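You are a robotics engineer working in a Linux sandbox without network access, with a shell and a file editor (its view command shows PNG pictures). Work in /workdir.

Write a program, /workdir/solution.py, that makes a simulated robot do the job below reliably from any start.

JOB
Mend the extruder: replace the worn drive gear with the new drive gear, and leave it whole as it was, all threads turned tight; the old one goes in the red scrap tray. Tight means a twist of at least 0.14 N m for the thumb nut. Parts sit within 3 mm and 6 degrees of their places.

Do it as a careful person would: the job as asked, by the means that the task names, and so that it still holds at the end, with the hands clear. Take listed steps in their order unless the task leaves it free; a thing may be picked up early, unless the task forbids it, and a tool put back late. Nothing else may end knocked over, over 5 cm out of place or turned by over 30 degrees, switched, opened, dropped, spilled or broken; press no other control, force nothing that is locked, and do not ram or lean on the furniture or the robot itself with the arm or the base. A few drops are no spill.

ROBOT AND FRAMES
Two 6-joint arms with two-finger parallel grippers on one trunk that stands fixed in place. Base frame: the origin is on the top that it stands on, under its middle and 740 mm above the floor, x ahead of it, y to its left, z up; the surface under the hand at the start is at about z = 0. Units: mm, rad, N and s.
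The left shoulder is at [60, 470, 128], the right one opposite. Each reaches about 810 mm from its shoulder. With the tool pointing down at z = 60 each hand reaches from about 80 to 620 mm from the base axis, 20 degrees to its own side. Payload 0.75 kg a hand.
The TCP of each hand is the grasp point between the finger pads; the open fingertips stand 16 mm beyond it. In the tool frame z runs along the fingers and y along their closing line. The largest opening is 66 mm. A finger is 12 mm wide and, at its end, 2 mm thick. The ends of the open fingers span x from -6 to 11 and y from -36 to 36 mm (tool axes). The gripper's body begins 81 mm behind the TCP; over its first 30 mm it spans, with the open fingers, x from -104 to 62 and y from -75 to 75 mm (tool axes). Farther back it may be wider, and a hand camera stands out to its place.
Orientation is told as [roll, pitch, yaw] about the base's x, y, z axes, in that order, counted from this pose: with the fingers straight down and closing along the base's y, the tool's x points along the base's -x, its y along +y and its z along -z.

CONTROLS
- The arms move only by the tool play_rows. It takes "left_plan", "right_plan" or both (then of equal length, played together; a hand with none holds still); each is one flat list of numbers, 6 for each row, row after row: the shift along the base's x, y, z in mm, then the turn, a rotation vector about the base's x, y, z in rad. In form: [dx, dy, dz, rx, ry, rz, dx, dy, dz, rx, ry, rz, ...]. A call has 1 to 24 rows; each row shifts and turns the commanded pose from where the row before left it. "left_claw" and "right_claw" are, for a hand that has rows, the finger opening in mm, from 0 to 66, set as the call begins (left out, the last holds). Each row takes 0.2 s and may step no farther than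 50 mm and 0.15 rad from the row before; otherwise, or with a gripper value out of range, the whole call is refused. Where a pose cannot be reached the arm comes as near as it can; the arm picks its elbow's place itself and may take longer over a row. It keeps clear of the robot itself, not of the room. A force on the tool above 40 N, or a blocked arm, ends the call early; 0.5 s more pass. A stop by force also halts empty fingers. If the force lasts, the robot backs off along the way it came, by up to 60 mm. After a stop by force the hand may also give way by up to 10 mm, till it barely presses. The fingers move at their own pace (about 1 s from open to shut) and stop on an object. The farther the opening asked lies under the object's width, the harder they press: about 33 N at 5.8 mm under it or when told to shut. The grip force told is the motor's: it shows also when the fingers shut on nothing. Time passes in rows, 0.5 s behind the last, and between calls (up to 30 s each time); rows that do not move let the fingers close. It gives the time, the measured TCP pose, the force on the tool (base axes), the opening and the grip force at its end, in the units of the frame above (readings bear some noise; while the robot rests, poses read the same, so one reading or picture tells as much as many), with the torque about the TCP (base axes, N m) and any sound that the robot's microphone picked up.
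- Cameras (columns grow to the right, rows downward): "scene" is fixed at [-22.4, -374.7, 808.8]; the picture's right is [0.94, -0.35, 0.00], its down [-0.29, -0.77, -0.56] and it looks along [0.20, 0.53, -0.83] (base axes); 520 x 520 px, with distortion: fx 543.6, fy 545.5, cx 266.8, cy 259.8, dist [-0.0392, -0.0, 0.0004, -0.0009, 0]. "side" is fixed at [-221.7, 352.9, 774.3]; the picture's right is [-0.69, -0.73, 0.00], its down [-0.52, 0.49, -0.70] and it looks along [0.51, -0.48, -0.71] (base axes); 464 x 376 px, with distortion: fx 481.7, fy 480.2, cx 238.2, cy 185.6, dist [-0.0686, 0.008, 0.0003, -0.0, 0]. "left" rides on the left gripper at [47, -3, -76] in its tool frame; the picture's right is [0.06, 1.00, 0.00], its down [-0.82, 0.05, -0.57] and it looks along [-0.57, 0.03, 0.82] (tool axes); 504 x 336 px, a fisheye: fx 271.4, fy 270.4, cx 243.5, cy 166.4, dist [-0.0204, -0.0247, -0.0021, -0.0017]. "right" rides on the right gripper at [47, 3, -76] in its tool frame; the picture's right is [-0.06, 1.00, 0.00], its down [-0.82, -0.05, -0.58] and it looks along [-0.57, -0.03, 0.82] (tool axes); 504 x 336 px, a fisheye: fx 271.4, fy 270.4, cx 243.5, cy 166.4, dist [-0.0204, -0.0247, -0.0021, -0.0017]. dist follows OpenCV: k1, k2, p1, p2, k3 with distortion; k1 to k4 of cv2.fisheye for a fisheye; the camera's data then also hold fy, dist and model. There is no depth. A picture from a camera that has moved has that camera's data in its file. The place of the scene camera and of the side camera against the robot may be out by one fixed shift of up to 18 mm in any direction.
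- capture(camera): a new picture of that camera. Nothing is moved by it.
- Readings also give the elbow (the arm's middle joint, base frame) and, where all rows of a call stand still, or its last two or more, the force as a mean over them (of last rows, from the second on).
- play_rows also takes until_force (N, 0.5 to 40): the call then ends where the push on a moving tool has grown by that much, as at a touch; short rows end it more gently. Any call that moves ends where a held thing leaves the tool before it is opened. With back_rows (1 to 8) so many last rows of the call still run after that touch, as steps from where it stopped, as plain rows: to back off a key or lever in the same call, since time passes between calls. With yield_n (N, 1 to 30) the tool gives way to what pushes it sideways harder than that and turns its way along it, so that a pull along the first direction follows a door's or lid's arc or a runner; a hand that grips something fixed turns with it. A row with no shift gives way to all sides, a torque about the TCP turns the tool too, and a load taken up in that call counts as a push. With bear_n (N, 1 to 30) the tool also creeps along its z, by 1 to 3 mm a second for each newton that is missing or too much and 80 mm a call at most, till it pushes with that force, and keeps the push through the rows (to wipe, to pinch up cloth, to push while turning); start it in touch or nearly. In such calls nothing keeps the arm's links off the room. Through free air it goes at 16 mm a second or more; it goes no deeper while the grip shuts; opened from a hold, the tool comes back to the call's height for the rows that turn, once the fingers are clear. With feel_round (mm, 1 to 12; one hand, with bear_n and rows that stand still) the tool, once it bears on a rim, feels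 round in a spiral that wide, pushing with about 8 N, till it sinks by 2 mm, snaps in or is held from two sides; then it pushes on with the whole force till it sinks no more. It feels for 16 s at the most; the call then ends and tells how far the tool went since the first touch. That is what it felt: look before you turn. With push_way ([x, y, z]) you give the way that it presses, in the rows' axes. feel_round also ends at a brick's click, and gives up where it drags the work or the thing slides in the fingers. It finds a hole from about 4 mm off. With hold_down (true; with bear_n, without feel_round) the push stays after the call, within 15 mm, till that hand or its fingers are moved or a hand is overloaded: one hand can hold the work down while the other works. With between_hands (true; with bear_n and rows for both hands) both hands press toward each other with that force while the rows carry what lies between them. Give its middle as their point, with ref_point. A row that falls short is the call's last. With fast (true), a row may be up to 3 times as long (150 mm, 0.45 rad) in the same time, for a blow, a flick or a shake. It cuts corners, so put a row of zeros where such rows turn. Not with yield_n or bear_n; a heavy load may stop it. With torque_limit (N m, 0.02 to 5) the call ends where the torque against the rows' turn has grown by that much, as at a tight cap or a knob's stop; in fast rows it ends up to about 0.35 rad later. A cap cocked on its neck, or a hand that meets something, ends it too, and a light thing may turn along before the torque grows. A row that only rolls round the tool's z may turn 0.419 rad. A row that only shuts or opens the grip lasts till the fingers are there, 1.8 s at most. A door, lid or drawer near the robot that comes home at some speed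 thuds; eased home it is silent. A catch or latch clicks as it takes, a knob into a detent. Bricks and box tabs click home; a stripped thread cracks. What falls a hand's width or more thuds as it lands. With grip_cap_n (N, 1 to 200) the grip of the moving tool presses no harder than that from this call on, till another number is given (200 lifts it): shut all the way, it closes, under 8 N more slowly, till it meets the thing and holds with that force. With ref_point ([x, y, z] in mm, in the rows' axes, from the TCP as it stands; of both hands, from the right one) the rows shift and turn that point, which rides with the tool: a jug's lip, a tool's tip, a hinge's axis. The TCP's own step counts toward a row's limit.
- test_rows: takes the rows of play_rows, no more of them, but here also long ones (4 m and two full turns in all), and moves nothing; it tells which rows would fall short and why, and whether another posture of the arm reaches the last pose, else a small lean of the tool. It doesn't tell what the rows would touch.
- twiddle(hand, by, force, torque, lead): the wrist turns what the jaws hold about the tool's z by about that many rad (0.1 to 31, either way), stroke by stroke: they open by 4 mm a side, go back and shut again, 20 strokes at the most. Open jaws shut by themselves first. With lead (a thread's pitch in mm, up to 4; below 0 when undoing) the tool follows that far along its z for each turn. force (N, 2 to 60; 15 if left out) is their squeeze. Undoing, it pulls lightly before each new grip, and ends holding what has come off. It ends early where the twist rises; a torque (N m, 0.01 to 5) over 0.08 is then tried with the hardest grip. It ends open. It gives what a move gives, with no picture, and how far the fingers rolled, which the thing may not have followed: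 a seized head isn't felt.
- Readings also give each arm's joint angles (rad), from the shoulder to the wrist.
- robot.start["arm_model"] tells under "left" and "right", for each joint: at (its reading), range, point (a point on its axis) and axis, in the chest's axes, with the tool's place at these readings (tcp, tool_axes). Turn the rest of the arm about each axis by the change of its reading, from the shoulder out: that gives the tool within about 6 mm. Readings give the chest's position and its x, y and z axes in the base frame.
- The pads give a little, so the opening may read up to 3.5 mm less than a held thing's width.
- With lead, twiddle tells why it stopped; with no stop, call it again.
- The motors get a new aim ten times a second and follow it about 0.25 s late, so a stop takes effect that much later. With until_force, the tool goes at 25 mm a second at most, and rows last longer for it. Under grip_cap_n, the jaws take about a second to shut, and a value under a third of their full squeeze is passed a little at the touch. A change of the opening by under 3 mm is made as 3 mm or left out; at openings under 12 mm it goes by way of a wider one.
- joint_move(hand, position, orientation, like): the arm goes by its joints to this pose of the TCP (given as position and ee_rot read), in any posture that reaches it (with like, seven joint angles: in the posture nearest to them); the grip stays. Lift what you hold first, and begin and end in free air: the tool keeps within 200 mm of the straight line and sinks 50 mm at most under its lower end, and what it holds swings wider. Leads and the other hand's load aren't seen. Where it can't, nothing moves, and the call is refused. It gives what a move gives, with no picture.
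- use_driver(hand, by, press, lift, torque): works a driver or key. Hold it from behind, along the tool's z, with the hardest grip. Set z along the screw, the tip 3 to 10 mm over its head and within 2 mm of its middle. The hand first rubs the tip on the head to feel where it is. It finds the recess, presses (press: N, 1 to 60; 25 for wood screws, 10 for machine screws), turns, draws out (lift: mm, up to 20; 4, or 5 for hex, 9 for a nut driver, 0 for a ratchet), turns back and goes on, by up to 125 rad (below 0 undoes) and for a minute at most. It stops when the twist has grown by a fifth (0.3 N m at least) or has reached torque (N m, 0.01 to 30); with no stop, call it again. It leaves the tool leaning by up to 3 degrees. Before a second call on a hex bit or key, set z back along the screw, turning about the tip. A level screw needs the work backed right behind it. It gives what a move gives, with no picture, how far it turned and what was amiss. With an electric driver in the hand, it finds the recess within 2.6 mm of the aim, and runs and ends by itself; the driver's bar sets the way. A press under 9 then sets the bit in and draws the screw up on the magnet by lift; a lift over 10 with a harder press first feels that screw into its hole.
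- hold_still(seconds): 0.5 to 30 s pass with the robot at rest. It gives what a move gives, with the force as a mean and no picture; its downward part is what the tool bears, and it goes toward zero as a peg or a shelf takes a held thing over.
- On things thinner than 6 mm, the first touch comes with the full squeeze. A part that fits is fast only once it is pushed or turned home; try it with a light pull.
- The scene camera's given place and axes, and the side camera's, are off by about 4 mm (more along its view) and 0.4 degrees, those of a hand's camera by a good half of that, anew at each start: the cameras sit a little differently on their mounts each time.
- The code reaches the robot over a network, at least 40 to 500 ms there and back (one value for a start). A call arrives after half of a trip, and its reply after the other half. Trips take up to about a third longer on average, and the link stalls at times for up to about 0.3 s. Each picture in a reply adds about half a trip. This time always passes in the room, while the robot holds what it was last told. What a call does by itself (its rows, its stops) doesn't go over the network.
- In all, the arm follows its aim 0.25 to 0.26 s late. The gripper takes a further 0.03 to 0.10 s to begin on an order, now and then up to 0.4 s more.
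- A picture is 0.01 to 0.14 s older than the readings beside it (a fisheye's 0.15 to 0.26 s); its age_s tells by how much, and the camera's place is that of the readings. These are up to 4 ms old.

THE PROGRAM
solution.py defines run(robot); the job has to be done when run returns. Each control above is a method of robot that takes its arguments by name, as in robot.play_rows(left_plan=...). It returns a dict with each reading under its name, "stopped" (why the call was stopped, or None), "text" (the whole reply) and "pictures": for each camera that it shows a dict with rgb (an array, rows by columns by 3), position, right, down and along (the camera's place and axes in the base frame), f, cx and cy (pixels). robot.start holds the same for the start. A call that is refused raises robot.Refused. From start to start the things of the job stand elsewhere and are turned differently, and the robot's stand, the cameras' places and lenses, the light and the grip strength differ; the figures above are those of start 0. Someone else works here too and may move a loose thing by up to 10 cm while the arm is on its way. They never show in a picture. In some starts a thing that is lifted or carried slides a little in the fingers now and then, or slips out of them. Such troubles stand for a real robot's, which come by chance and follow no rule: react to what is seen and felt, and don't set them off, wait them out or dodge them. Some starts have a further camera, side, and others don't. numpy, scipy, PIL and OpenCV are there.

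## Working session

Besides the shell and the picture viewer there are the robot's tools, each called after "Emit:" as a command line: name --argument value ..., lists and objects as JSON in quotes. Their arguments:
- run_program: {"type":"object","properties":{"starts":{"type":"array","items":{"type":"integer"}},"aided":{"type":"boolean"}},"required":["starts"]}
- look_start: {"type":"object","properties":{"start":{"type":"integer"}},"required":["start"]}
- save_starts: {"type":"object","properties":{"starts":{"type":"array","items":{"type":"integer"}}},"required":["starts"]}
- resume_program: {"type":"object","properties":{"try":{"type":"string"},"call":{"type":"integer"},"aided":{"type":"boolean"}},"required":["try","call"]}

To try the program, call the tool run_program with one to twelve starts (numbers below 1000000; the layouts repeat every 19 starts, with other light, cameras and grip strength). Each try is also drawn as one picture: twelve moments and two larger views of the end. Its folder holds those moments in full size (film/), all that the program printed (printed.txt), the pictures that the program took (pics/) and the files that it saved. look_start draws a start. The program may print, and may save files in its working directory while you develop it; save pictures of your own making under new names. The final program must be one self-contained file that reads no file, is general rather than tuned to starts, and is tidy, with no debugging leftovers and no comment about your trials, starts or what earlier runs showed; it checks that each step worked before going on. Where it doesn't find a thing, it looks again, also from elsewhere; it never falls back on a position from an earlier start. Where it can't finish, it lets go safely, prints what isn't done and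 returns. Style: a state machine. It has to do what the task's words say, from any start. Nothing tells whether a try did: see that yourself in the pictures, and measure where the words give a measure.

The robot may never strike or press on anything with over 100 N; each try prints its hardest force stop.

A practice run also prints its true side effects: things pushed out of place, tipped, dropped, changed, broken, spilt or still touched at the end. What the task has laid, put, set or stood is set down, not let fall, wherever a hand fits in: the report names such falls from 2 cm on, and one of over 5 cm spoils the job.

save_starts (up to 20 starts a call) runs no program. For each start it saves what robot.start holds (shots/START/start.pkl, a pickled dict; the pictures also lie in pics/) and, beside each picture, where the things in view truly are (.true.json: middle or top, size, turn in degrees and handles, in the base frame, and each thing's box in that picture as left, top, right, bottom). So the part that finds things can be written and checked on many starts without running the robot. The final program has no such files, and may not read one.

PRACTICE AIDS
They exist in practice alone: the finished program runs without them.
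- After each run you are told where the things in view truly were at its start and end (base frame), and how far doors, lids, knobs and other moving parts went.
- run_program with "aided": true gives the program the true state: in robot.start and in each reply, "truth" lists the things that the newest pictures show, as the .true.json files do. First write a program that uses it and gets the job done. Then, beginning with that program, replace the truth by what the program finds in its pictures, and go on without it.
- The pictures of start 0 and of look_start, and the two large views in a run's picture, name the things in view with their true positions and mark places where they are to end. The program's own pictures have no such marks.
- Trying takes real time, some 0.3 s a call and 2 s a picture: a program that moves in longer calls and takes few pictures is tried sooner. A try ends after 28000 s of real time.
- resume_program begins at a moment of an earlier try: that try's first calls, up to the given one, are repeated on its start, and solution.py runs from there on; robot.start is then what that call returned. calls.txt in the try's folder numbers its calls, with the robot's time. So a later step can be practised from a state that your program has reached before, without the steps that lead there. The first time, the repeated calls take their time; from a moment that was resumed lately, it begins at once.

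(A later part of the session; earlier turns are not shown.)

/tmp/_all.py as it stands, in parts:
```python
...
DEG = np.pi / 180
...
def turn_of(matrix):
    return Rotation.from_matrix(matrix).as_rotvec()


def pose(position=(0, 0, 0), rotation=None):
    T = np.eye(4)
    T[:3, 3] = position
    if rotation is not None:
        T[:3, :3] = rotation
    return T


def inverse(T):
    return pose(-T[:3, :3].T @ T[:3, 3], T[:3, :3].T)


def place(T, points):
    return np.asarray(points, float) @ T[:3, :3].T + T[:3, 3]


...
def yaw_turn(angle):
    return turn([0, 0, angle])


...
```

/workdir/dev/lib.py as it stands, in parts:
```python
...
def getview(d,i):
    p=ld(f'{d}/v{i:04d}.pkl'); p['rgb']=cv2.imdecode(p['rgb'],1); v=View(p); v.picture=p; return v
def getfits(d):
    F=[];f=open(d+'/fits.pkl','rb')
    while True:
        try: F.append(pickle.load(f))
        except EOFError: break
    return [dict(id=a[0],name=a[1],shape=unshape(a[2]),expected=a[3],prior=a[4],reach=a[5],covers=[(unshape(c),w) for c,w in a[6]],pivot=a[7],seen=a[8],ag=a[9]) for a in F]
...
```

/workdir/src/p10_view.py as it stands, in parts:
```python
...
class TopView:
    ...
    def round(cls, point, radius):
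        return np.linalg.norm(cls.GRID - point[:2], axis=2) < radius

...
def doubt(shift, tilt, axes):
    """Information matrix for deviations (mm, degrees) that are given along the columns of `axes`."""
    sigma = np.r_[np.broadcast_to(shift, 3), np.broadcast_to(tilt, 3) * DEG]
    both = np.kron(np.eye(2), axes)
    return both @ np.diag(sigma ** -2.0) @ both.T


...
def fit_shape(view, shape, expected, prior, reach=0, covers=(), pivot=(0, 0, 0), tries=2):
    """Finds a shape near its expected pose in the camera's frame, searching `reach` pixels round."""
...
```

```bash
cd /workdir; sed -n 331,620p src/p50_job.py; cat dev/z_dev.py dev/lib.py dev/show.py
```

```text
            raise Trouble("the %s has slipped out of the fingers" % part.name)
        view, to_camera, covers = view or hand.look(), inverse(hand.mount), hand.finger_covers()
        axes, expected = to_camera[:3, :3], to_camera @ part.pose
        fit = fit_shape(view, part.shape, expected, doubt((1, 0.4, 0.6), (0.4, 1, 0.4), axes), 0, covers, part.middle)
        if fit.agreement < 0.7:
            slid = fit_shape(view, part.shape, expected, doubt((4, 0.5, 4), (0.5, 10, 0.5), axes), 14, covers, part.middle)
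            fit = slid if slid.agreement > fit.agreement + 0.12 else fit
        if fit.agreement > 0.35:
            part.pose = hand.mount @ fit.seen

    def sight(self, hand, held=None):
        """Looks at the extruder to put the gauge right, and at the part in the fingers."""
        view, covers = hand.look(), hand.finger_covers()
        if held is not None:
            self.check_hold(held, view)
            covers.append((held.shape, inverse(hand.mount) @ held.pose))
        shape = self.bench.assembly()
        if not (hand.sight_extruder(view, shape, covers) or hand.sight_extruder(view, shape, covers, 25)):
            raise Trouble("the extruder cannot be made out")
        return view

    def is_seated(self, part):
        hand = self.worker
        view, camera = self.sight(hand), hand.camera()
        covers = hand.finger_covers() + [(self.bench.assembly(part), inverse(camera) @ self.gauge.site())]
        seat = self.seat_of(part)
        prior = doubt((1, 1, 2), (1, 1, 2), camera[:3, :3].T)
        fit = fit_shape(view, part.shape, inverse(camera) @ seat, prior, 0, covers, part.middle)
        return fit.agreement > 0.4 and np.linalg.norm((camera @ fit.seen)[:3, 3] - seat[:3, 3]) < 2.8

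    def find_again(self, hand, part):
        """Looks at a loose part. True if it lies about as thought; else its record is put right."""
        view, camera, covers = hand.look(), hand.camera(), hand.finger_covers()
        found, agreement = fit_loose(view, camera, part, part.pose, covers, 16)
        if agreement < 0.75:
            other, better = self.bench.spot(view, camera, covers, part)
            if better > max(agreement + 0.1, 0.6):
                part.pose = other
                return False
        if agreement < 0.45:
            part.where = "lost"
            part.not_at.append(part.centre())
            return False
        part.pose = found
        return True

    def note_tray(self, hand, view, anyway=False):
        found = find_tray(view, hand.camera())
        if found is not None:
            distance = np.linalg.norm(hand.camera()[:3, 3] - found[:3, 3])
            if anyway or self.bench.tray is None or distance < self.bench.tray_seen_from:
                self.bench.tray, self.bench.tray_seen_from = found, distance
        return found is not None

    # -- ways of looking

    def viewpoint(self, hand):
        x, y = self.gauge.state[:2]
        return down((np.clip(x, 170, 260), y + hand.sign * 110, 200), hand.yaw)

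    def calibrate(self, hand, reach=45):
        """Lets a hand whose errors are not yet known find the extruder, from afar and then from nearer."""
        self.travel(hand, self.viewpoint(hand))
        shape = self.bench.assembly()
        if not hand.sight_extruder(hand.look(), shape, hand.finger_covers(), reach, 0.55):
            return False
        self.travel(hand, pose((0, -hand.sign * 50, -30)) @ self.viewpoint(hand))
        return hand.sight_extruder(hand.look(), shape, hand.finger_covers(), 20, 0.55)

    def confirm_site(self, hand):
        """Checks the guess at the extruder's place, and tells its front from its back."""
        if not self.calibrate(hand):
            return False
        view, shape, agreements = hand.look(), self.bench.assembly(), []
        for yaw in (0, np.pi):
            seen = inverse(hand.camera()) @ self.gauge.site() @ pose(rotation=yaw_turn(yaw))
            agreements.append(fit_shape(view, shape, seen, doubt(1, 0.5, np.eye(3)), 0, hand.finger_covers()).agreement)
        self.gauge.state[2] += np.pi * (agreements[1] > agreements[0] + 0.03)
        return True

    def sweep(self, hand, x):
        for y in (20, 125, 230, 335):
            target = down((x, hand.sign * y, 200), hand.yaw)
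            if hand.reaches(target):
                self.travel(hand, target)
                view = hand.look()
                self.bench.take_in(view, hand.camera())
                yield view

    def glances(self, hand):
        """Views from where the hand is, and from a little to the sides."""
        start = hand.tool()
        yield hand.look()
        for step in ((25, 0, -20), (-25, 0, -20)):
            if hand.reaches(start @ pose(step)):
                hand.move(start @ pose(step))
                yield hand.look()

    def search_views(self, near):
        hands = sorted(self.hands, key=lambda hand: hand is not self.busy)
        if near is not None:
            hand = hands[0]
            for aside, yaw in ((0, 0), (70, 0), (0, 0.7), (0, -0.7)):
                target = down((np.clip(near[0], 165, 290), near[1] + hand.sign * aside, 170), hand.yaw + yaw)
                if hand.reaches(target):
                    self.travel(hand, target, 66)
                    yield hand, hand.look()
        for x in (210, 290, 150):
            for hand in hands:
                self.travel(hand, hand.home, 66)
                for view in self.sweep(hand, x):
                    yield hand, view

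    def look_past(self, hand, part):
        view = hand.look()
        self.check_hold(part, view)
        view.mask(place(inverse(hand.mount) @ part.pose, part.shape.edges(np.zeros(3))[:, :3]), 6)
        return view

    # -- choices of poses

    def seat_of(self, part, rise=0.0):
        return raised(self.gauge.site() @ part.seat, rise)

    def handy_seat(self, part, in_tool, any_way):
        """The part's seat, or that turned half round if the worker reaches it better so."""
        options = [part.seat, part.seat @ pose(rotation=yaw_turn(np.pi))]
        tools = [self.gauge.site() @ seat @ inverse(in_tool) for seat in options]
        turned = [self.worker.awkwardness(tool) for tool in tools]
        return options[int(turned[0] > (turned[1] if any_way else 2.0))]

    def best_grasp(self, part):
        """The hand and the tool's turn that take a loose part with the most room and the fewest regrasps."""
        gap, options = self.bench.gap_gauge(part), []
        lacking = int(round(np.arccos(np.clip(part.pose[2, 2], -1, 1)) / (np.pi / 2)))
        for lean in (0, -22 * DEG, 22 * DEG) if lacking == 0 else LEANS:
            for yaw in part.closing_yaws():
                rotation = leaning(yaw, lean)
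                if lacking and resting_lean(rotation.T @ part.pose[:3, :3])[1] >= lacking:
                    continue
                grasp = part.grasp(part.pose, rotation)
                room = min(gap(grasp @ pose((0, 0, -back))) for back in (0, 50, 100))
                for hand in self.hands:
                    cost = (4 * max(0, 8 - room) + 2 * hand.awkwardness(grasp) + 9 * (lean != 0) + 2 * (lean > 0)
                            + 9 * (not self.can_finish(hand, part)))
                    options += [(cost, hand, grasp)] if room > 0.5 else []
        for _, hand, grasp in sorted(options, key=lambda option: option[0]):
            above = grasp @ pose((0, 0, -100))
            if hand.reaches(grasp, above, raised(above, self.TRAVEL_HEIGHT - above[2, 3])):
                return hand, grasp[:3, :3]
        raise Trouble("there is no way to grasp the " + part.name)

    def can_finish(self, hand, part):
        if part is not self.worn:
            return hand is self.worker
        return hand.reaches(down((*self.bench.tray[:2, 3], 145), hand.yaw))

    def parking_place(self, part):
        """The tool's pose that sets the held part on a free spot, within reach of the hand that is to go on with it."""
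        hand = part.hand
        taker = min(self.hands, key=lambda other: (part.kind == "worn" and self.bench.tray is not None
                                                   and not self.can_finish(other, part), other is not self.worker))
        lean, room, gap = resting_lean(part.pose)[0], self.bench.free_room(), self.bench.gap_gauge(part)
        wanted = np.array([200, hand.sign * 210 * (taker is hand)])
        spots = TopView.GRID[::6, ::6].reshape(-1, 2)
        spots = spots[(spots[:, 0] > 100) & (spots[:, 0] < 330) & (np.abs(spots[:, 1]) < 335)]
        spots = spots[np.argsort(np.linalg.norm(spots - wanted, axis=1))]
        for spare, least_gap in ((30, 10), (16, 6), (8, 3)):
            for spot in spots[room[TopView.cells(spots)] > part.radius + spare]:
                if not taker.reaches(down((*spot, self.TRAVEL_HEIGHT), taker.yaw)):
                    continue
                for yaw in (0, 0.8, -0.8, 1.6, -1.6) if abs(lean) > 10 * DEG else (0,):
                    target = self.standing(part, spot, leaning(hand.yaw + yaw, lean), 0.0)
                    if gap(target) > least_gap and hand.reaches(target, raised(target, 125)):
                        return target
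        raise Trouble("there is no free spot for the " + part.name)

    @staticmethod
    def standing(part, spot, rotation, floor):
        """The tool's pose, turned as given, at which the held part touches the floor at the spot."""
        return part.resting(spot, rotation @ part.pose[:3, :3], floor) @ inverse(part.pose)

    def tray_place(self, hand):
        """The tool's pose that stands the worn gear in the tray, or None if this hand cannot."""
        tray, part = self.bench.tray, self.worn
        if tray is None:
            return None
        gap, lean = self.bench.gap_gauge(part), resting_lean(part.pose)[0]
        targets = [self.standing(part, tray[:2, 3], leaning(hand.yaw + yaw, lean), TRAY_FLOOR)
                   for yaw in np.arange(-5, 6) * 0.35]
        for target in sorted(targets, key=lambda T: hand.awkwardness(T) - min(gap(T), 14) / 3):
            if gap(target) > 5 and hand.reaches(target, raised(target, 120)):
                return target
        return None

    def stroke_range(self, nut):
        """The widest span of the wrist's angle over a nut in which the gripper keeps clear of the trunk."""
        hand = self.worker
        middle = nut.grasp(self.seat_of(nut), leaning(hand.yaw, 0))
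        own, body = hand.angles_for(middle)[5] * hand.chain.spin, gripper_points(nut.opening)[1]
        angles = np.linspace(-hand.ROLL_LIMIT, hand.ROLL_LIMIT, 56)
        clear = [TRUNK.distance(place(middle @ pose(rotation=yaw_turn(angle - own)), body)) > 10 for angle in angles]
        labels, count = ndimage.label(clear)
        if count == 0:
            raise Trouble("there is no room to turn a thumb nut")
        span = angles[labels == 1 + np.bincount(labels)[1:].argmax()]
        return span[0], span[-1]

    # -- motions

    def travel(self, hand, target, opening=None):
        """Goes up, across and down to the target. The other hand makes way first."""
        if self.busy not in (None, hand):
            self.travel(self.busy, self.busy.home)
        self.busy = hand
        start = hand.tool()
        way = difference(target, start)
        stops = []
        if np.hypot(*way[:2]) > 12 or np.linalg.norm(way[3:]) > 0.3:
            stops = [raised(T, max(0.0, self.TRAVEL_HEIGHT - T[2, 3])) for T in (start, target)]
            near_trunk = [T for T in stops if np.hypot(*T[:2, 3]) < 160]
            if np.linalg.norm(way[3:]) > 0.3:
                stops[1:1] = [pose(np.r_[unit(T[:2, 3]) * 175, T[2, 3]], T[:3, :3]) for T in near_trunk]
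            stops = [T for T in stops if min(np.linalg.norm(difference(T, end)[:3]) for end in (start, target)) > 2]
        hand.move(*stops, target, pace=30, opening=opening)
        if np.linalg.norm(hand.miss(target)[:3]) > 20:
            raise Trouble("the %s arm did not get where it was sent" % hand.side)

    def grip_on(self, hand, part):
        hand.grip(0)
        if not part.is_between(hand):
            raise Trouble("the fingers did not close on the " + part.name)

    def draw_off(self, T, tool):
        """Draws the part, which lay at pose T when the tool was at `tool`, up off its post."""
        hand, part = self.worker, self.part
        part.take(hand, hand.tool() @ inverse(tool) @ T)
        part.rise = 0.0
        if not hand.feel(raised(tool, part.post_tip + 6 - T[2, 3]), 6, 9):
            part.where = "fitted"
            raise Trouble("the %s sticks" % part.name)
        hand.move(raised(tool, self.TRAVEL_HEIGHT - tool[2, 3]), pace=8)
        self.check_hold(part)
        return self.choose

    def let_down(self, part, target, floor):
        """Lowers the held part until it stands on the floor, lets go, and backs off."""
        hand, spot = part.hand, place(target @ part.pose, part.middle)
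        hand.move(raised(target, 14), pace=15)
        self.check_hold(part)
        target = self.standing(part, spot, target[:3, :3], floor)
        hand.move(raised(target, 5), pace=4, free=False)
        if hand.feel(raised(target, -9), 1.5, 1.8):
            raise Trouble("the %s finds no footing" % part.name)
        if hand.miss(target)[2] < -6:
            self.bench.bare_votes[TopView.round(spot, part.radius)] = 0
            raise Trouble("something is in the way of the " + part.name)
        hand.relax()
        T = hand.tool() @ part.pose
        hand.grip(part.opening)
        upward = max(np.r_[T[:3, :3].T, -T[:3, :3].T], key=lambda axis: axis[2])
        level = turn(np.cross(upward, UP)) @ T[:3, :3]
        part.where, part.pose = "loose", part.resting(place(T, part.middle), level, part.heights(T).min())
        hand.move(raised(hand.tool(), 35), pace=8, free=False)

    def reach_for_nut(self, nut):
        """Brings the open fingers round a nut on its stud; gives the span in which the wrist may turn."""
        hand = self.worker
        low, high = self.stroke_range(nut)

        def grasp():
            return nut.grasp(self.seat_of(nut, nut.rise), leaning(hand.yaw, 0))

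        self.travel(hand, raised(grasp(), 28), nut.opening)
        self.sight(hand)
        hand.move(raised(grasp(), 5), pace=6)
        return low, high

    def grip_nut(self, nut, angle):
        """Turns the open fingers back to the wrist's angle, centres them on the stud and grips the nut."""
        hand = self.worker
        hand.roll(angle - hand.wrist())
        self.sight(hand)
        rotation = hand.tool()[:3, :3]
        hand.settle(nut.grasp(self.seat_of(nut, nut.rise), turn(np.cross(rotation[:, 2], -UP)) @ rotation), 1.0, tries=3)
        self.grip_on(hand, nut)


def run(robot):
    Job(robot).run()


# ---------------------------------------------------------------- development hooks (not in the final file)
import pickle, time, inspect, os
np.set_printoptions(suppress=True, linewidth=220, precision=2)
_LOG = open('log.txt', 'w') if os.environ.get('NOLOG') is None else open('/dev/null', 'w')
_N = {'call': 0, 'pic': 0, 'fit': 0, 't': 0}
def say(*a): print('[%d %.0f]' % (_N['call'], _N['t']), *a, file=_LOG, flush=True)
def six(d): return np.r_[d[:3], d[3:] / DEG]
class Spy:
    def __init__(s, r): s.r = r; s.start = r.start; s.Refused = r.Refused; s.truth = None
    def __getattr__(s, n):
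        f = getattr(s.r, n)
        def g(**k):
            rep = f(**k); _N['call'] += 1; _N['t'] = rep.get('t', _N['t'])
            if n == 'capture':
                _N['pic'] += 1; s.truth = rep.get('truth')
                for p in rep['pictures'].values(): p['id'] = _N['call']; p['truth'] = s.truth
            if rep.get('stopped'): say('STOPPED', rep['stopped'])
            for line in rep.get('text', '').split('\n'):
                if any(w in line for w in ('sound', 'heard', 'click', 'thud', 'crack', 'short', 'slid')): say('TEXT', line[:200])
            return rep
        return g
_vi = View.__init__
def _vinit(s, p):
    _vi(s, p); s.picture = p; s.saved = False
View.__init__ = _vinit
def keep(view):
    if not view.saved:
        p = dict(view.picture); p['rgb'] = cv2.imencode('.png', np.asarray(p['rgb'], np.uint8))[1]
        pickle.dump(p, open('v%04d.pkl' % p.get('id', 0), 'wb')); view.saved = True
_fs = fit_shape
def fit_shape(view, shape, expected, prior, reach=0, covers=(), pivot=(0, 0, 0), tries=2):
    fit = _fs(view, shape, expected, prior, reach, covers, pivot, tries)
    if _N.get('quiet'): return fit
    keep(view); _N['fit'] += 1
    name = ([k for k, v in SHAPES.items() if v is shape] + ['frame' if len(shape.boxes) > 6 else 'other'])[0]
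    sh = lambda s: ('S', s.boxes, s.rods, s.marks, s.spacing) if isinstance(s, Shape) else ('H', s.planes)
    pickle.dump((view.picture.get('id', 0), name, sh(shape), expected, prior, reach, [(sh(c), w) for c, w in covers], pivot, fit.seen, fit.agreement), open('fits.pkl', 'ab'))
    say('  fit', _N['fit'], name, 'ag %.2f n %d' % (fit.agreement, fit.count), 'moved', six(difference(fit.seen @ pose(pivot), expected @ pose(pivot))).round(1))
    return fit
_mv = Hand.move
def _move(s, *t, **k):
    _mv(s, *t, **k); say('  move', s.side[0], inspect.stack()[1].function, t[-1][:3, 3].round(1), 'miss', six(s.miss(t[-1])).round(1), 'F', s.force, 'op', s.opening)
Hand.move = _move
_gr = Hand.grip
def _grip(s, o):
    _gr(s, o); say('  grip', o, '->', s.opening, s.squeeze, 'F', s.force)
Hand.grip = _grip
_ro = Hand.roll
def _roll(s, a, *b, **k):
    q = s.wrist(); _ro(s, a, *b, **k); say('  roll %.2f got %.2f' % (a, s.wrist() - q), k, 'at', s.tool()[:3, 3].round(1), 'F', s.force, 'M', s.moment, 'op', s.opening)
Hand.roll = _roll
def _state(name):
    f = getattr(Job, name)
    def g(s, *a):
        p = s.part
        say('STATE', name, p and (p.name, p.where))
        try: return f(s, *a)
        except Exception as e:
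            say('TROUBLE', name, type(e).__name__, e); print('T@%d %s: %s' % (_N['call'], name, str(e)[:70])); raise
    g.__name__ = name; setattr(Job, name, g)
for _n in 'prepare locate survey search search_tray unscrew lift_off pick_up set_down scrap fit screw_on recover finish give_up'.split():
    if hasattr(Job, _n): _state(_n)
_ch = Job.check_hold
def _check(s, p, *a):
    _ch(s, p, *a); say('  hold', p.name, p.centre().round(1), 'lean %.1f' % (upright_lean(p.pose) / DEG))
Job.check_hold = _check
_fl = fit_loose
def fit_loose(view, camera, part, T, covers, reach, **k):
    _N['quiet'] = reach <= 5
    r = _fl(view, camera, part, T, covers, reach, **k); _N['quiet'] = False; return r
_sp = Bench.spot
def _spot(s, view, camera, covers, part):
    r = _sp(s, view, camera, covers, part); keep(view)
    say('  spot', part.name, 'view', view.picture.get('id'), None if r[0] is None else (place(r[0], part.middle).round(1), r[0][:3, 2].round(2)), '%.2f' % r[1]); return r
Bench.spot = _spot
_run = run
def run(robot):
    try: _run(Spy(robot))
    except Exception:
        import traceback; t = traceback.format_exc(); say(t); print('CRASH', ' | '.join(l.strip() for l in t.strip().split('\n')[-5:] if '~~' not in l and '^^' not in l)[-330:])
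import sys,glob,pickle,os
sys.path.insert(0,'/workdir/dev')
from cam import zoom,save,ld,rot_of
_src=''.join(open(f).read() for f in sorted(glob.glob('/workdir/src/p[0-9]*.py')))
open('/tmp/_all.py','w').write(_src)
exec(compile(_src,'/tmp/_all.py','exec'),globals())
np.set_printoptions(suppress=True,linewidth=200,precision=2)
def overlay(view,items,box=None,s=3,gamma=.8):
    """items: (shape,seen,covers)"""
    marks=[];allp=[]
    for it in items:
        o=Outline(view,*it) if not isinstance(it[0],Outline) else it[0]
        if len(o.edges)==0: continue
        px,n=pixel_normals(view,it[1],o.edges); off,tr=match_edges(view,o,px,n,2)
        good=(np.abs(off)<1)&(tr>.25)
        marks+=[(px[good],(0,255,0),.8),(px[~good],(255,0,255),.8)]; allp.append(px)
    if box is None:
        a=np.vstack(allp) if allp else np.array([[0,0],[view.width,view.height]]); box=(max(0,int(a[:,0].min())-15),max(0,int(a[:,1].min())-15),min(view.width,int(a[:,0].max())+15),min(view.height,int(a[:,1].max())+15))
    return zoom({'rgb':(255*(view.rgb/255)**gamma).astype('uint8')},box,s,marks)
def unshape(s):
    if s[0]=='S': return Shape(*s[1:])
    h=Hull.__new__(Hull); h.planes=s[1]; return h
def getview(d,i):
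    p=ld(f'{d}/v{i:04d}.pkl'); p['rgb']=cv2.imdecode(p['rgb'],1); v=View(p); v.picture=p; return v
def getfits(d):
    F=[];f=open(d+'/fits.pkl','rb')
    while True:
        try: F.append(pickle.load(f))
        except EOFError: break
    return [dict(id=a[0],name=a[1],shape=unshape(a[2]),expected=a[3],prior=a[4],reach=a[5],covers=[(unshape(c),w) for c,w in a[6]],pivot=a[7],seen=a[8],ag=a[9]) for a in F]
def handview(d,e):
    v=getview(d,e['id']); h=Hand.__new__(Hand); h.mount=e['mount']; h.opening=e['opening']; h.mask_fingers(v); return v,h
"""show.py rundir fit numbers... : overlays of logged fits"""
from lib import *
d=sys.argv[1] if '/' in sys.argv[1] else glob.glob('/workdir/runs/'+sys.argv[1]+'*')[0]
F=getfits(d); ims=[]; S=int(os.environ.get('S',460))
for a in sys.argv[2:]:
    fs=[F[int(n)-1] for n in a.split('+')]; v=getview(d,fs[0]['id'])
    im=overlay(v,[(f['shape'],f['seen'],f['covers']) for f in fs],s=4,box=(120,0,390,230) if os.environ.get('W') else None)
    if v.fisheye: im=im[::-1,::-1]
    k=S/max(im.shape[:2]); im=cv2.resize(np.ascontiguousarray(im),None,fx=k,fy=k,interpolation=cv2.INTER_AREA if k<1 else cv2.INTER_CUBIC)
    cv2.putText(im,'%s %s %.2f'%(a,fs[0]['name'],fs[0]['ag']),(3,14),0,.5,(255,255,255),1); ims.append(im)
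save('/tmp/v.png',ims,int(os.environ.get('C',4)))
```

```bash
cd /workdir; ls runs | tail; S=460 C=4 python3 dev/show.py 013_start5 7 9 139 117; grep -n "fit 9 \|fit 139 " -B6 -A4 runs/013_start5*/log.txt | cut -c1-200
```

```text
012_start1
012_start10
012_start11
012_start18
012_start29
012_start4
012_start8
012_start9
013_start0
013_start5
49-[52 69]   move l feel [184.2  45.5 111.6] miss [ 0.   0.   3.  -0.   0.  -0.1] F [  0.1   0.  -12.6] op 20.2
50-[53 70]   move l feel [184.2  45.5 114.6] miss [ 0.   0.1  6.  -0.1  0.   0. ] F [ -0.1  -1.8 -16.7] op 20.2
51-[54 71]   move l unscrew [184.2  45.5 108.6] miss [ 0.1  0.  -0.  -0.1  0.   0. ] F [ 0.1 -1.9  0.1] op 20.2
52-[55 72]   move l relax [184.1  45.5 108.6] miss [-0.   0.1 -0.   0.   0.   0. ] F [ 0.8  1.6 -0.8] op 20.2
53-[56 73]   grip 36.1 -> 36.2 0.0 F [-0.4  2.4 -0.6]
54-[57 76]   roll 5.49 got 5.48 {} at [184.3  44.4 109.2] F [ 0.7 -0.2 -0.1] M [ 0.03 -0.01 -0.03] op 36.2
55:[58 76]   fit 9 frame ag 0.43 n 345 moved [ 1.6 -1.8 -2.1  0.4  0.   0.3]
56-[58 76]   fit 10 frame ag 0.43 n 344 moved [ 1.6 -1.8 -2.1  0.4  0.   0.3]
57-[58 76] TROUBLE unscrew Trouble the extruder cannot be made out
58-[58 76] STATE recover ('thumb nut', 'fitted')
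59-[59 78]   move l relax [185.3  44.1 109.2] miss [ 0.8  0.3 -0.1  0.1 -0.1  0.2] F [ 0.  -0.7 -0.2] op 36.2
--
794-[695 986]   roll -3.07 got -3.05 {} at [225.4   5.7 109.8] F [ 0.  -0.9  0.5] M [ 0.03  0.02 -0.02] op 20.8
795-[696 986]   move l screw_on [225.4   5.7 107.8] miss [ 0.  -0.  -2.  -0.   0.  -0.1] F [0.5 0.7 6. ] op 20.8
796-[697 991]   roll 5.49 got 5.48 {'pace': 0.3, 'torque_limit': 0.15} at [225.9   5.4 107.9] F [0.3 0.6 2.4] M [-0.01  0.08  0.08] op 21.1
797-[698 991]   move l relax [225.9   5.4 107.9] miss [-0.   0.   0.1  0.   0.   0.2] F [-0.4  0.9 -1.4] op 21.1
798-[699 992]   grip 36.1 -> 35.9 0.1 F [-0.5 -0.4 -0.1]
799-[700 996]   roll -5.50 got -5.49 {} at [225.6   4.8 108.3] F [-0.4  0.3 -0.9] M [-0.01 -0.04 -0.02] op 35.9
800:[701 996]   fit 139 frame ag 0.30 n 954 moved [-0.7 -1.4 -0.6  0.2  0.1 -0.5]
801-[701 996]   fit 140 frame ag 0.34 n 952 moved [ 0.8 -1.  -1.4  0.2  0.1 -0.2]
802-[701 996] TROUBLE screw_on Trouble the extruder cannot be made out
803-[701 996] STATE recover ('thumb nut', 'fitted')
804-[702 997]   move l relax [225.8   4.7 108.6] miss [ 0.2 -0.1  0.2 -0.1 -0.1 -0.1] F [ 0.7  1.  -0.9] op 35.9
```

View /tmp/v.png

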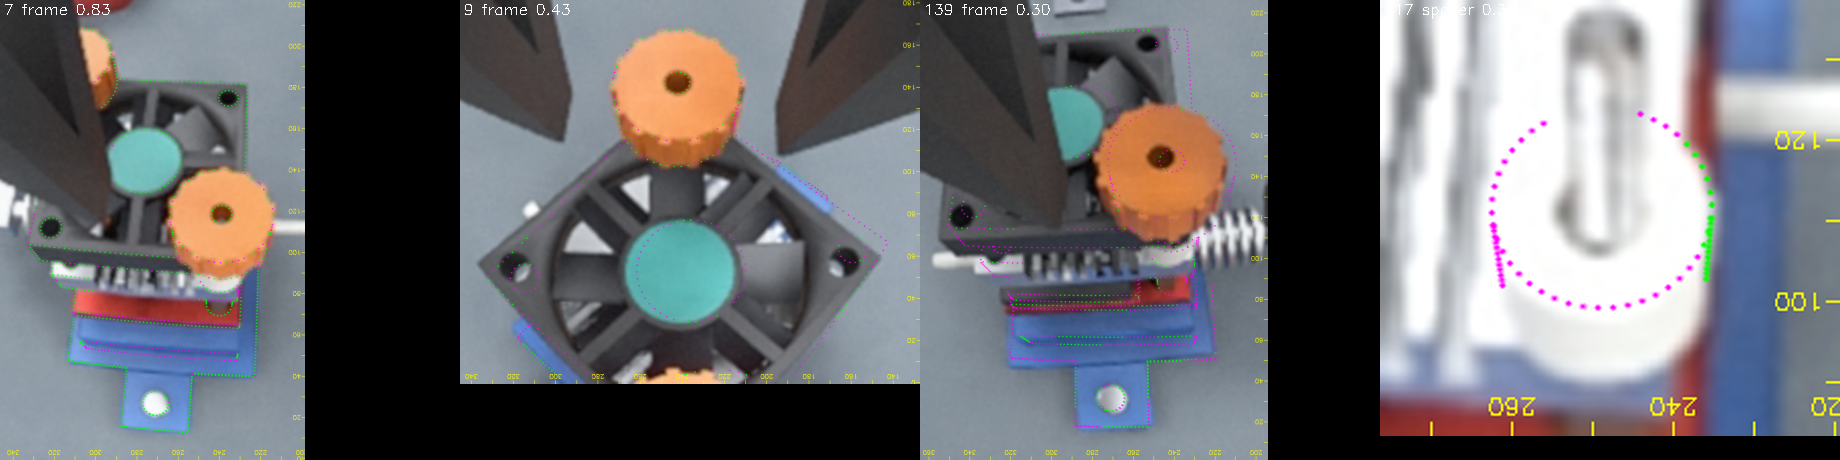

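```bash
cd /workdir; cat > /tmp/a1.py <<'E'
import sys; sys.path.insert(0,'/workdir/dev')
from lib import *
for d in ['runs/013_start5','runs/013_start0']:
    F=getfits(d); last=None
    print(d, len(F))
    for n,f in enumerate(F):
        if f['name']!='frame' or f['id']==last: continue
        last=f['id']; v=getview(d,f['id'])
        if n==0: print([ (t['name'],t.get('middle') or t.get('top'),t.get('turn')) for t in v.picture['truth']][:3])
        if not (n<30 or n>len(F)-32): continue
        best=None
        for a in (-3,-1.5,0,1.5,3):
            # turn about the nut axis ~ tool z through the tcp
            e=f['expected']; 
            W=v.told@e  # site as seen in told frame
            tcp=place(v.told,[0,0,0])
            e2=inverse(v.told)@pose(W[:3,3])@pose(rotation=yaw_turn(a*DEG))@pose(-W[:3,3])@W
            g=fit_shape(v,f['shape'],e2,doubt(3,2,np.eye(3)),6,f['covers'],f['pivot'])
            if best is None or g.agreement>best.agreement: best=g
        W=v.told@best.seen
        cy=np.arctan2(v.told[1,0],v.told[0,0])/DEG
        print(n+1,f['id'],'ag %.2f -> %.2f'%(f['ag'],best.agreement),'camyaw %6.1f'%cy,'cam',v.told[:3,3].round(0),'site',place(W,[0,0,90]).round(1),(turn_of(W[:3,:3])/DEG).round(1))
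E
python3 /tmp/a1.py
```

```text
runs/013_start5 176
[('new drive gear', None, None), ('heat sink', None, None), ('spacer', None, None)]
1 16 ag 0.87 -> 0.21 camyaw    3.2 cam [218. 206. 276.] site [226.1  43.3  95.8] [ 0.6 -0.9  0.6]
2 18 ag 0.91 -> 0.91 camyaw    2.5 cam [208. 132. 245.] site [217.   21.5  93.1] [-0.3 -4.4  0.7]
3 19 ag 0.88 -> 0.88 camyaw    2.5 cam [208. 131. 245.] site [215.3  22.4  93.5] [-0.4 -4.4  0.9]
5 30 ag 0.87 -> 0.87 camyaw  176.6 cam [ 206. -130.  276.] site [204.7  29.6  90.8] [ 0.1  0.5 -0.4]
6 32 ag 0.87 -> 0.87 camyaw  175.4 cam [201. -78. 245.] site [204.5  30.1  90.6] [ 0.6  0.4 -0.8]
7 43 ag 0.83 -> 0.82 camyaw    3.6 cam [180.  90. 206.] site [209.4  21.9  94.3] [-0.6 -3.9  0.3]
8 46 ag 0.46 -> 0.92 camyaw -139.9 cam [211.   6. 185.] site [206.   18.7  95.7] [-0.3 -4.2 -3.2]
9 58 ag 0.43 -> 0.89 camyaw -140.2 cam [211.   4. 188.] site [206.5  17.   95.8] [-0.6 -4.3 -4.4]
11 65 ag 0.81 -> 0.82 camyaw    3.7 cam [179.  91. 209.] site [210.7  21.5  94.4] [-0.8 -4.1  0.2]
12 68 ag 0.85 -> 0.88 camyaw -140.4 cam [211.   6. 186.] site [207.2  19.7  95.7] [-0.3 -4.2 -0.6]
13 79 ag 0.55 -> 0.85 camyaw -140.2 cam [211.   5. 187.] site [206.3  18.7  95.7] [-0.3 -4.2 -3.2]
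14 91 ag 0.62 -> 0.88 camyaw -139.7 cam [212.   5. 185.] site [206.6  18.5  95.8] [-0.3 -4.2 -3.1]
15 103 ag 0.46 -> 0.89 camyaw -140.2 cam [211.   4. 188.] site [205.9  18.4  95.5] [-0.3 -4.1 -4.2]
16 114 ag 0.70 -> 0.83 camyaw -140.1 cam [212.   2. 190.] site [206.5  18.4  95.5] [-0.8 -4.  -3. ]
17 125 ag 0.45 -> 0.85 camyaw -140.0 cam [211.   4. 189.] site [205.8  19.2  95.5] [-0.  -4.1 -4.2]
22 151 ag 0.90 -> 0.87 camyaw    3.7 cam [222.  50. 208.] site [209.7  21.5  90.4] [ 0.2 -3.9  0.8]
23 154 ag 0.70 -> 0.76 camyaw -135.9 cam [254. -32. 183.] site [207.8  21.2  92. ] [-0.2 -4.2 -2.2]
24 164 ag 0.76 -> 0.74 camyaw -136.2 cam [254. -34. 189.] site [207.5  20.6  92. ] [ 0.  -4.3 -0.5]
25 176 ag 0.62 -> 0.78 camyaw -136.2 cam [253. -34. 188.] site [208.2  22.   92.2] [ 0.1 -4.  -3.7]
26 188 ag 0.75 -> 0.75 camyaw -136.8 cam [253. -35. 187.] site [208.1  20.3  92. ] [-0.1 -4.2 -0.8]
27 198 ag 0.76 -> 0.78 camyaw -136.4 cam [253. -34. 188.] site [207.7  21.   92.4] [ 0.  -4.1 -2.7]
28 208 ag 0.76 -> 0.78 camyaw -136.4 cam [254. -34. 189.] site [207.8  18.6  91.8] [-0.4 -4.3  0.6]
29 218 ag 0.67 -> 0.75 camyaw -136.1 cam [254. -35. 192.] site [210.   20.7  91.7] [-0.1 -4.4 -3.4]
147 728 ag 0.87 -> 0.86 camyaw    3.7 cam [219.  50. 214.] site [210.   22.3  91.7] [ 0.5 -3.8  0.4]
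148 731 ag 0.36 -> 0.71 camyaw  178.2 cam [220. -44. 186.] site [206.5  18.6  91.9] [ 0.  -4.8  2.8]
150 738 ag 0.87 -> 0.85 camyaw    4.0 cam [219.  50. 215.] site [211.   20.9  91.8] [ 0.2 -4.   0.6]
151 741 ag 0.31 -> 0.74 camyaw  178.1 cam [220. -46. 187.] site [205.5  18.4  91.6] [ 0.1 -4.9  4.2]
153 748 ag 0.88 -> 0.86 camyaw    3.4 cam [219.  49. 213.] site [210.5  21.6  92.1] [ 0.2 -3.8  0.5]
154 751 ag 0.34 -> 0.73 camyaw  177.9 cam [221. -45. 188.] site [206.1  19.1  91.7] [ 0.1 -4.8  3.1]
156 758 ag 0.89 -> 0.87 camyaw    4.0 cam [220.  50. 214.] site [210.6  21.4  91.8] [ 0.2 -3.8  0.5]
157 761 ag 0.68 -> 0.73 camyaw  178.3 cam [220. -44. 187.] site [206.6  19.1  92.1] [-0.1 -4.6  0.8]
158 771 ag 0.36 -> 0.72 camyaw  178.1 cam [220. -47. 188.] site [206.1  18.4  92.1] [-0.1 -4.6  2.8]
160 778 ag 0.88 -> 0.89 camyaw    3.4 cam [219.  49. 212.] site [210.6  21.2  91.9] [ 0.4 -3.8  0.5]
161 781 ag 0.32 -> 0.72 camyaw  178.3 cam [220. -45. 188.] site [206.   18.7  91.9] [ 0.1 -4.7  4. ]
163 788 ag 0.88 -> 0.87 camyaw    4.0 cam [220.  50. 213.] site [211.   21.2  91.8] [ 0.3 -3.8  0.4]
164 791 ag 0.39 -> 0.75 camyaw  177.6 cam [219. -46. 186.] site [205.8  18.9  91.8] [ 0.1 -4.6  2.9]
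166 798 ag 0.88 -> 0.86 camyaw    3.8 cam [219.  49. 213.] site [210.6  21.   91.7] [ 0.3 -3.9  0.4]
167 801 ag 0.69 -> 0.74 camyaw  178.2 cam [221. -46. 187.] site [207.5  19.7  91.7] [ 0.1 -4.6  0.6]
168 809 ag 0.31 -> 0.73 camyaw  177.3 cam [219. -47. 183.] site [206.3  17.9  92.4] [-0.1 -4.8  3.4]
170 816 ag 0.86 -> 0.90 camyaw    3.7 cam [218.  48. 210.] site [210.1  21.7  90.9] [-0.6 -3.8 -0. ]
171 819 ag 0.67 -> 0.75 camyaw  177.2 cam [218. -45. 184.] site [206.6  20.1  91.7] [ 0.1 -4.6  0.7]
172 827 ag 0.31 -> 0.71 camyaw  178.0 cam [219. -46. 183.] site [205.   18.2  92.3] [ 0.1 -4.5  3.5]
174 834 ag 0.86 -> 0.88 camyaw    3.9 cam [218.  48. 210.] site [210.4  21.3  91.9] [ 0.2 -3.9  0.3]
175 837 ag 0.39 -> 0.76 camyaw  177.2 cam [218. -45. 185.] site [206.3  19.2  92.2] [ 0.1 -4.6  2.8]
runs/013_start0 173
[('new drive gear', None, None), ('heat sink', None, None), ('spacer', None, None)]
1 15 ag 0.88 -> 0.27 camyaw  176.4 cam [ 168. -174.  277.] site [157.6 -19.1  91.5] [ 0.9 -0.6 -2.8]
2 17 ag 0.88 -> 0.88 camyaw  176.2 cam [ 166. -129.  246.] site [148.6 -20.3  93.4] [ 1.1  2.3 -0.1]
3 18 ag 0.88 -> 0.88 camyaw  176.2 cam [ 166. -129.  246.] site [148.5 -20.2  93.2] [ 1.1  2.3 -0.2]
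5 29 ag 0.83 -> 0.83 camyaw    3.3 cam [166. 135. 276.] site [162.2 -16.4  87.8] [-0.1  0.5  2.7]
6 31 ag 0.82 -> 0.83 camyaw    5.7 cam [168.  92. 247.] site [160.5 -16.8  88.9] [-0.1  0.4  2.9]
7 42 ag 0.85 -> 0.85 camyaw  176.2 cam [135. -50. 210.] site [150.8 -21.5  92. ] [ 0.3  2.4 -0.2]
8 45 ag 0.79 -> 0.79 camyaw    9.0 cam [128.  45. 185.] site [152.7 -20.6  91.8] [ 0.3  2.2 -0.6]
9 55 ag 0.81 -> 0.81 camyaw    9.0 cam [130.  46. 182.] site [152.9 -20.8  92. ] [ 0.4  2.3 -0.6]
10 66 ag 0.79 -> 0.80 camyaw    9.1 cam [129.  45. 187.] site [152.9 -20.6  91.9] [ 0.4  2.3 -0.6]
11 76 ag 0.81 -> 0.80 camyaw    9.4 cam [129.  45. 185.] site [152.7 -20.9  91.8] [ 0.3  2.2 -0.5]
12 87 ag 0.80 -> 0.81 camyaw    9.1 cam [130.  44. 185.] site [152.8 -20.4  91.9] [ 0.3  2.2 -0.7]
13 99 ag 0.79 -> 0.80 camyaw    9.0 cam [129.  45. 181.] site [153.  -20.8  91.8] [ 0.3  2.3 -0.7]
14 110 ag 0.80 -> 0.80 camyaw    9.3 cam [130.  43. 187.] site [152.7 -20.5  91.9] [ 0.3  2.2 -0.7]
15 122 ag 0.80 -> 0.81 camyaw    8.9 cam [129.  46. 186.] site [152.8 -20.6  92. ] [ 0.3  2.2 -0.6]
16 131 ag 0.80 -> 0.81 camyaw    9.0 cam [129.  46. 188.] site [152.8 -20.5  92. ] [ 0.3  2.2 -0.7]
17 142 ag 0.79 -> 0.80 camyaw    9.2 cam [129.  44. 186.] site [152.6 -20.5  91.8] [ 0.3  2.3 -0.6]
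18 152 ag 0.79 -> 0.79 camyaw    9.1 cam [129.  45. 187.] site [152.6 -20.5  92. ] [ 0.3  2.2 -0.6]
23 177 ag 0.82 -> 0.82 camyaw  175.5 cam [171. -89. 210.] site [150.7 -20.7  93.5] [ 0.7  2.2 -0.4]
24 180 ag 0.80 -> 0.82 camyaw    3.5 cam [173.   5. 184.] site [153.  -20.1  93.4] [ 0.9  2.1 -0.5]
25 192 ag 0.88 -> 0.88 camyaw    3.1 cam [174.   6. 185.] site [153.4 -20.2  93.9] [ 1.   2.2 -0.6]
26 202 ag 0.86 -> 0.85 camyaw    2.8 cam [174.   6. 184.] site [153.  -20.3  94. ] [ 1.   2.4 -0.6]
27 211 ag 0.86 -> 0.86 camyaw    2.9 cam [174.   7. 185.] site [153.  -20.   93.7] [ 1.   2.3 -0.5]
28 222 ag 0.85 -> 0.87 camyaw    3.1 cam [174.   7. 186.] site [152.9 -19.8  93.9] [ 1.   2.3 -0.5]
29 232 ag 0.85 -> 0.86 camyaw    2.9 cam [174.   5. 187.] site [153.1 -20.2  93.7] [ 1.   2.3 -0.4]
30 241 ag 0.85 -> 0.84 camyaw    2.6 cam [174.   6. 188.] site [152.9 -20.   93.7] [ 1.   2.3 -0.5]
144 741 ag 0.75 -> 0.77 camyaw  176.3 cam [174. -85. 198.] site [152.  -20.4  94. ] [ 0.4  3.  -0.2]
146 754 ag 0.75 -> 0.77 camyaw  176.2 cam [174. -87. 197.] site [152.4 -20.4  94.2] [ 0.4  3.1 -0.3]
147 769 ag 0.72 -> 0.75 camyaw  -42.5 cam [209.  -8. 185.] site [154.1 -19.9  93.8] [ 0.2  2.9 -0.4]
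148 777 ag 0.72 -> 0.74 camyaw  -42.7 cam [208.  -6. 183.] site [154.1 -20.   93.7] [ 0.2  2.8 -0.5]
149 785 ag 0.71 -> 0.73 camyaw  -42.9 cam [208.  -6. 182.] site [154.4 -19.6  93.5] [ 0.3  2.8 -0.5]
150 794 ag 0.74 -> 0.74 camyaw  -42.7 cam [208.  -5. 182.] site [154.5 -19.7  93.7] [ 0.3  2.8 -0.4]
151 804 ag 0.74 -> 0.73 camyaw  -42.9 cam [208.  -7. 180.] site [154.5 -19.7  93.7] [ 0.3  2.9 -0.5]
152 813 ag 0.72 -> 0.72 camyaw  -43.2 cam [209.  -6. 182.] site [154.1 -20.4  93.8] [ 0.1  2.9 -0.4]
153 823 ag 0.71 -> 0.74 camyaw  -42.7 cam [207.  -7. 180.] site [154.3 -19.7  93.8] [ 0.2  2.9 -0.6]
159 847 ag 0.74 -> 0.74 camyaw  176.1 cam [136. -48. 208.] site [151.4 -21.   93.3] [ 0.4  2.7 -1.1]
161 849 ag 0.73 -> 0.72 camyaw  176.0 cam [135. -48. 197.] site [151.7 -21.2  93. ] [ 0.2  2.6 -1.3]
163 859 ag 0.69 -> 0.73 camyaw  176.1 cam [135. -47. 199.] site [151.6 -21.1  93.1] [ 0.3  2.7 -1.4]
164 875 ag 0.69 -> 0.73 camyaw -151.1 cam [160. -43. 185.] site [153.2 -21.4  93.2] [0.1 2.8 0.6]
165 885 ag 0.65 -> 0.68 camyaw -151.1 cam [160. -44. 186.] site [153.3 -21.1  92.2] [-0.3  2.7 -0.1]
166 893 ag 0.70 -> 0.70 camyaw -150.7 cam [159. -42. 182.] site [153.2 -21.1  92.6] [0.1 2.7 0.1]
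167 901 ag 0.71 -> 0.71 camyaw -150.9 cam [160. -43. 185.] site [153.3 -21.4  92.5] [-0.2  2.6 -0.1]
168 911 ag 0.66 -> 0.66 camyaw -150.7 cam [159. -44. 185.] site [153.1 -21.2  92.5] [-0.2  2.7 -0.1]
169 920 ag 0.69 -> 0.70 camyaw -150.7 cam [159. -43. 183.] site [153.1 -21.3  92.4] [-0.3  2.7 -0.1]
170 930 ag 0.70 -> 0.71 camyaw -151.0 cam [160. -42. 182.] site [153.2 -21.5  92.5] [-0.2  2.8 -0.1]
171 937 ag 0.69 -> 0.70 camyaw -150.7 cam [159. -42. 182.] site [153.2 -21.2  92.3] [-0.1  2.6 -0.2]
172 947 ag 0.71 -> 0.78 camyaw -150.8 cam [160. -43. 184.] site [153.2 -21.4  92.8] [0.  1.6 0.4]
173 957 ag 0.73 -> 0.79 camyaw -151.2 cam [159. -43. 182.] site [153.1 -21.6  92.6] [0.1 1.3 0.2]
```

```bash
cd /workdir; grep -n "STOPPED" -B7 -A6 runs/013_start0*/log.txt | cut -c1-260 | head -50; grep -n "^ *82[5-9]\|^ *83[0-2]" runs/013_start0*/calls.txt | cut -c1-200; python3 - <<'E'
import sys; sys.path.insert(0,'/workdir/dev')
from lib import *
v=getview('runs/013_start0',823); print({k:v for k,v in v.picture.items() if k not in('rgb','truth')}); 
for t in v.picture['truth']: 
    if 'nut' in t['name']: print(t)
E
cat dev/exp_base.py
```

```text
928-[822 1362]   roll -5.49 got -5.48 {} at [172.5 -41.1 103.3] F [ 0.1 -1.  -0.8] M [ 0.    0.01 -0.08] op 36.5
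929-[823 1362]   fit 153 frame ag 0.71 n 830 moved [-0.7  0.3  0.7 -0.2  0.  -0. ]
930-[824 1364]   move r settle [175.7 -38.9 105.2] miss [ 0.3  2.7  0.4  0.4 -0.1  0.1] F [ 0.  -4.2 -0.2] op 36.5
931-[825 1365]   move r settle [175.7 -38.9 105.2] miss [-0.4  1.1  0.8  0.3  0.1  0.1] F [-1.1 -3.7 -0.1] op 36.5
932-[826 1367]   move r settle [175.7 -38.9 105.2] miss [ 0.3  0.4 -0.4  0.2 -0.2 -0.3] F [-1.2 -1.3 -0.8] op 36.5
933-[827 1368]   grip 0 -> 19.4 33.4 F [ 0.4 -2.1  0.5]
934-[828 1369]   move r screw_on [175.8 -39.8 103.8] miss [ 0.  -0.1 -2.   0.  -0.   0. ] F [ 0.  -0.7 10.6] op 19.4
935:[829 1371] STOPPED stopped in row 3 (right hand): the torque grew by the amount asked; the commanded pose is now the measured one
936-[829 1371]   roll 5.51 got 0.20 {'pace': 0.3, 'torque_limit': 0.15} at [176.4 -39.8 106. ] F [-1.5  1.7 -0.8] M [-0.15 -0.06 -0.18] op 19.4
937-[830 1372]   move r relax [176.4 -39.8 106. ] miss [ 0.1  0.   0.  -0.1 -0.1 -0.6] F [-2.  -7.2 -8.1] op 19.4
938-[831 1373]   grip 36.1 -> 36.3 0.0 F [-0.7  0.7 -1.3]
939-[832 1376]   move r screw_on [177.  -35.8 139.1] miss [-0.4 -6.3 -8.  -1.9  0.1 -0.9] F [ 0.1 -0.5 -0.9] op 36.3
940-[833 1377] STATE pick_up ('thumb nut', 'loose')
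941-[835 1385]   move r travel [ 196.3 -208.   118.8] miss [-2.4 -5.2 -3.7 -0.4  0.2  0.2] F [-0.2  1.1  1.7] op 36.3
--
1070-[955 1579]   grip 36.1 -> 35.8 0.1 F [-0.4 -1.6 -1.2]
1071-[956 1581]   roll -3.50 got -3.49 {} at [134.6  -1.7 103.9] F [-0.1 -2.  -0.7] M [ 0.   -0.03 -0.01] op 35.8
1072-[957 1581]   fit 173 frame ag 0.73 n 361 moved [ 0.3 -0.4  0.1  0.2  0.3 -0.2]
1073-[958 1584]   move r settle [135.6   0.8 105.2] miss [1.3 0.5 0.8 0.  0.1 0.1] F [-1.1  1.2 -0.4] op 35.8
1074-[959 1585]   move r settle [135.6   0.8 105.2] miss [-0.9  0.1  0.1 -0.2  0.1  0.4] F [-1.6 -3.7 -0.8] op 35.8
1075-[960 1586]   grip 0 -> 19.4 33.3 F [-2.6 -6.7 -0.2]
1076-[961 1588]   move r screw_on [134.1  -0.1 102.8] miss [ 0.1  0.  -2.   0.1  0.1 -0. ] F [-0.4  0.2  5.1] op 19.4
1077:[962 1591] STOPPED stopped in row 11 (right hand): the torque grew by the amount asked; the commanded pose is now the measured one
1078-[962 1591]   roll 3.49 got 2.93 {'pace': 0.3, 'torque_limit': 0.15} at [134.5  -1.  104.5] F [0.2 0.8 0.7] M [-0.11 -0.12 -0.2 ] op 19.4
1079-[963 1592]   move r relax [134.5  -1.  104.5] miss [-0.   0.  -0.1  0.  -0.  -0.5] F [-0.4 -0.4 -9.6] op 19.4
1080-[964 1593]   grip 36.1 -> 36.5 0.0 F [ 0.1 -0.1 -2. ]
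1081-[965 1596]   move r screw_on [134.6   0.1 136.7] miss [ -0.9  -1.9 -10.7  -1.2   0.3  -0.2] F [-0.1 -0.1 -2.2] op 36.5
1082-[966 1597] STATE finish ('thumb nut', 'fitted')
1083-[968 1608]   move r travel [ 230. -330.  230.] miss [ 1.1  0.1 -0.9  0.2  0.2  0.1] F [1.7 1.9 0.6] op 36.5
825:825 1365.4 s play_rows
826:826 1366.9 s play_rows
827:827 1368.4 s play_rows
828:828 1369.4 s play_rows
829:829 1370.7 s play_rows
830:830 1371.8 s play_rows
831:831 1373.1 s play_rows
832:832 1375.9 s play_rows
{'position': array([207.4,  -6.9, 179.8]), 'right': array([ 0.73, -0.68, -0.04]), 'down': array([-0.52, -0.61,  0.6 ]), 'along': array([-0.43, -0.42, -0.8 ]), 'f': 271.4, 'cx': 243.5, 'cy': 166.4, 'fy': 270.4, 'dist': array([-0.02, -0.02, -0.  , -0.  ]), 'model': 'fisheye', 'age_s': 0.193, 'id': 823}
{'name': 'thumb nut', 'centre': [175.0, -40.0, 93.0], 'size': [22.0, 22.0, 14.0], 'yaw': -104.0, 'tilt': 0, 'foot_top_z': [86.0, 100.0]}
{'name': 'thumb nut', 'centre': [195.0, -208.0, 7.0], 'size': [22.0, 22.0, 14.0], 'yaw': -96.0, 'tilt': 0, 'foot_top_z': [0.0, 14.0]}
import time, pickle, numpy as np, cv2
from scipy.spatial.transform import Rotation as Rot
R0=np.diag([-1.,1.,-1.])
def rot_of(e): return Rot.from_euler('xyz',e).as_matrix()@R0
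class Ex:
    def __init__(s,robot):
        s.r=robot; s.last=robot.start; s.n=0; s.log=[]
        s.cmd={h:(np.array(s.last[h+'_position'],float),rot_of(s.last[h+'_ee_rot'])) for h in('left','right')}
    def note(s,rep,h,tag=''):
        s.last=rep
        print(tag,'t',rep['t'],'pos',rep[h+'_position'],'rot',rep[h+'_ee_rot'],'F',rep[h+'_contact_force'],'M',rep[h+'_moment'],'op',rep[h+'_opening'],rep[h+'_finger_force'],'stop',rep['stopped'],'pics',list(rep.get('pictures',{})))
    def go(s,h,p,e,claw=None,step=30,rest=0,**kw):
        p0,Ra=s.cmd[h]; p=np.array(p,float); Rb=rot_of(e) if np.ndim(e)==1 else e
        rv=Rot.from_matrix(Rb@Ra.T).as_rotvec(); d=p-p0
        n=int(max(1,np.ceil(np.linalg.norm(d)/step),np.ceil(np.linalg.norm(rv)/0.12)))
        rows=[list(d/n)+list(rv/n)]*n+[[0]*6]*rest
        for i in range(0,len(rows),24):
            a={h+'_plan':[float(x) for r in rows[i:i+24] for x in r]}
            if claw is not None: a[h+'_claw']=claw
            t=time.time(); rep=s.r.play_rows(**a,**kw); 
        s.cmd[h]=(p,Rb)
        s.note(rep,h,'go %s %.1fs'%(np.round(p,1),time.time()-t))
        return rep
    def pic(s,cam,tag):
        t=time.time(); rep=s.r.capture(camera=cam)
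        p=dict(rep['pictures'][cam]); p['rep']={k:v for k,v in rep.items() if k!='pictures'}
        pickle.dump(p,open('%s.pkl'%tag,'wb'))
        print('pic',tag,'%.1fs'%(time.time()-t),p['position'],p['along'])
        return rep
```

```bash
cd /workdir; ls -d runs/013*; cat > solution.py <<'E'
import numpy as np
from scipy.spatial.transform import Rotation as Rot
R0=np.diag([-1.,1.,-1.])
def run(robot):
    r=robot.start
    def nut():
        rep=robot.capture(camera='scene')
        return [(t['yaw'],t['centre'][2]) for t in rep['truth'] if 'nut' in t['name'] and t['centre'][2]>50]
    z=(Rot.from_euler('xyz',r['right_ee_rot']).as_matrix()@R0)[:,2]
    cmd=0
    for i,a in enumerate([0.04]*10+[0.06]*8+[0.15]*8+[0.4]*3):
        r=robot.play_rows(right_plan=[0,0,0]+[float(x) for x in z*a]+[0]*6); cmd+=a
        print('%.2f'%cmd,r['right_joint angles'][6],r['right_moment'][2],r['right_opening'],nut() if i%3==0 else '',[l[:60] for l in r['text'].split('\n') if 'crack' in l or 'sound' in l],r['stopped'] or '')
E
```

```text
runs/013_start0
runs/013_start5
```

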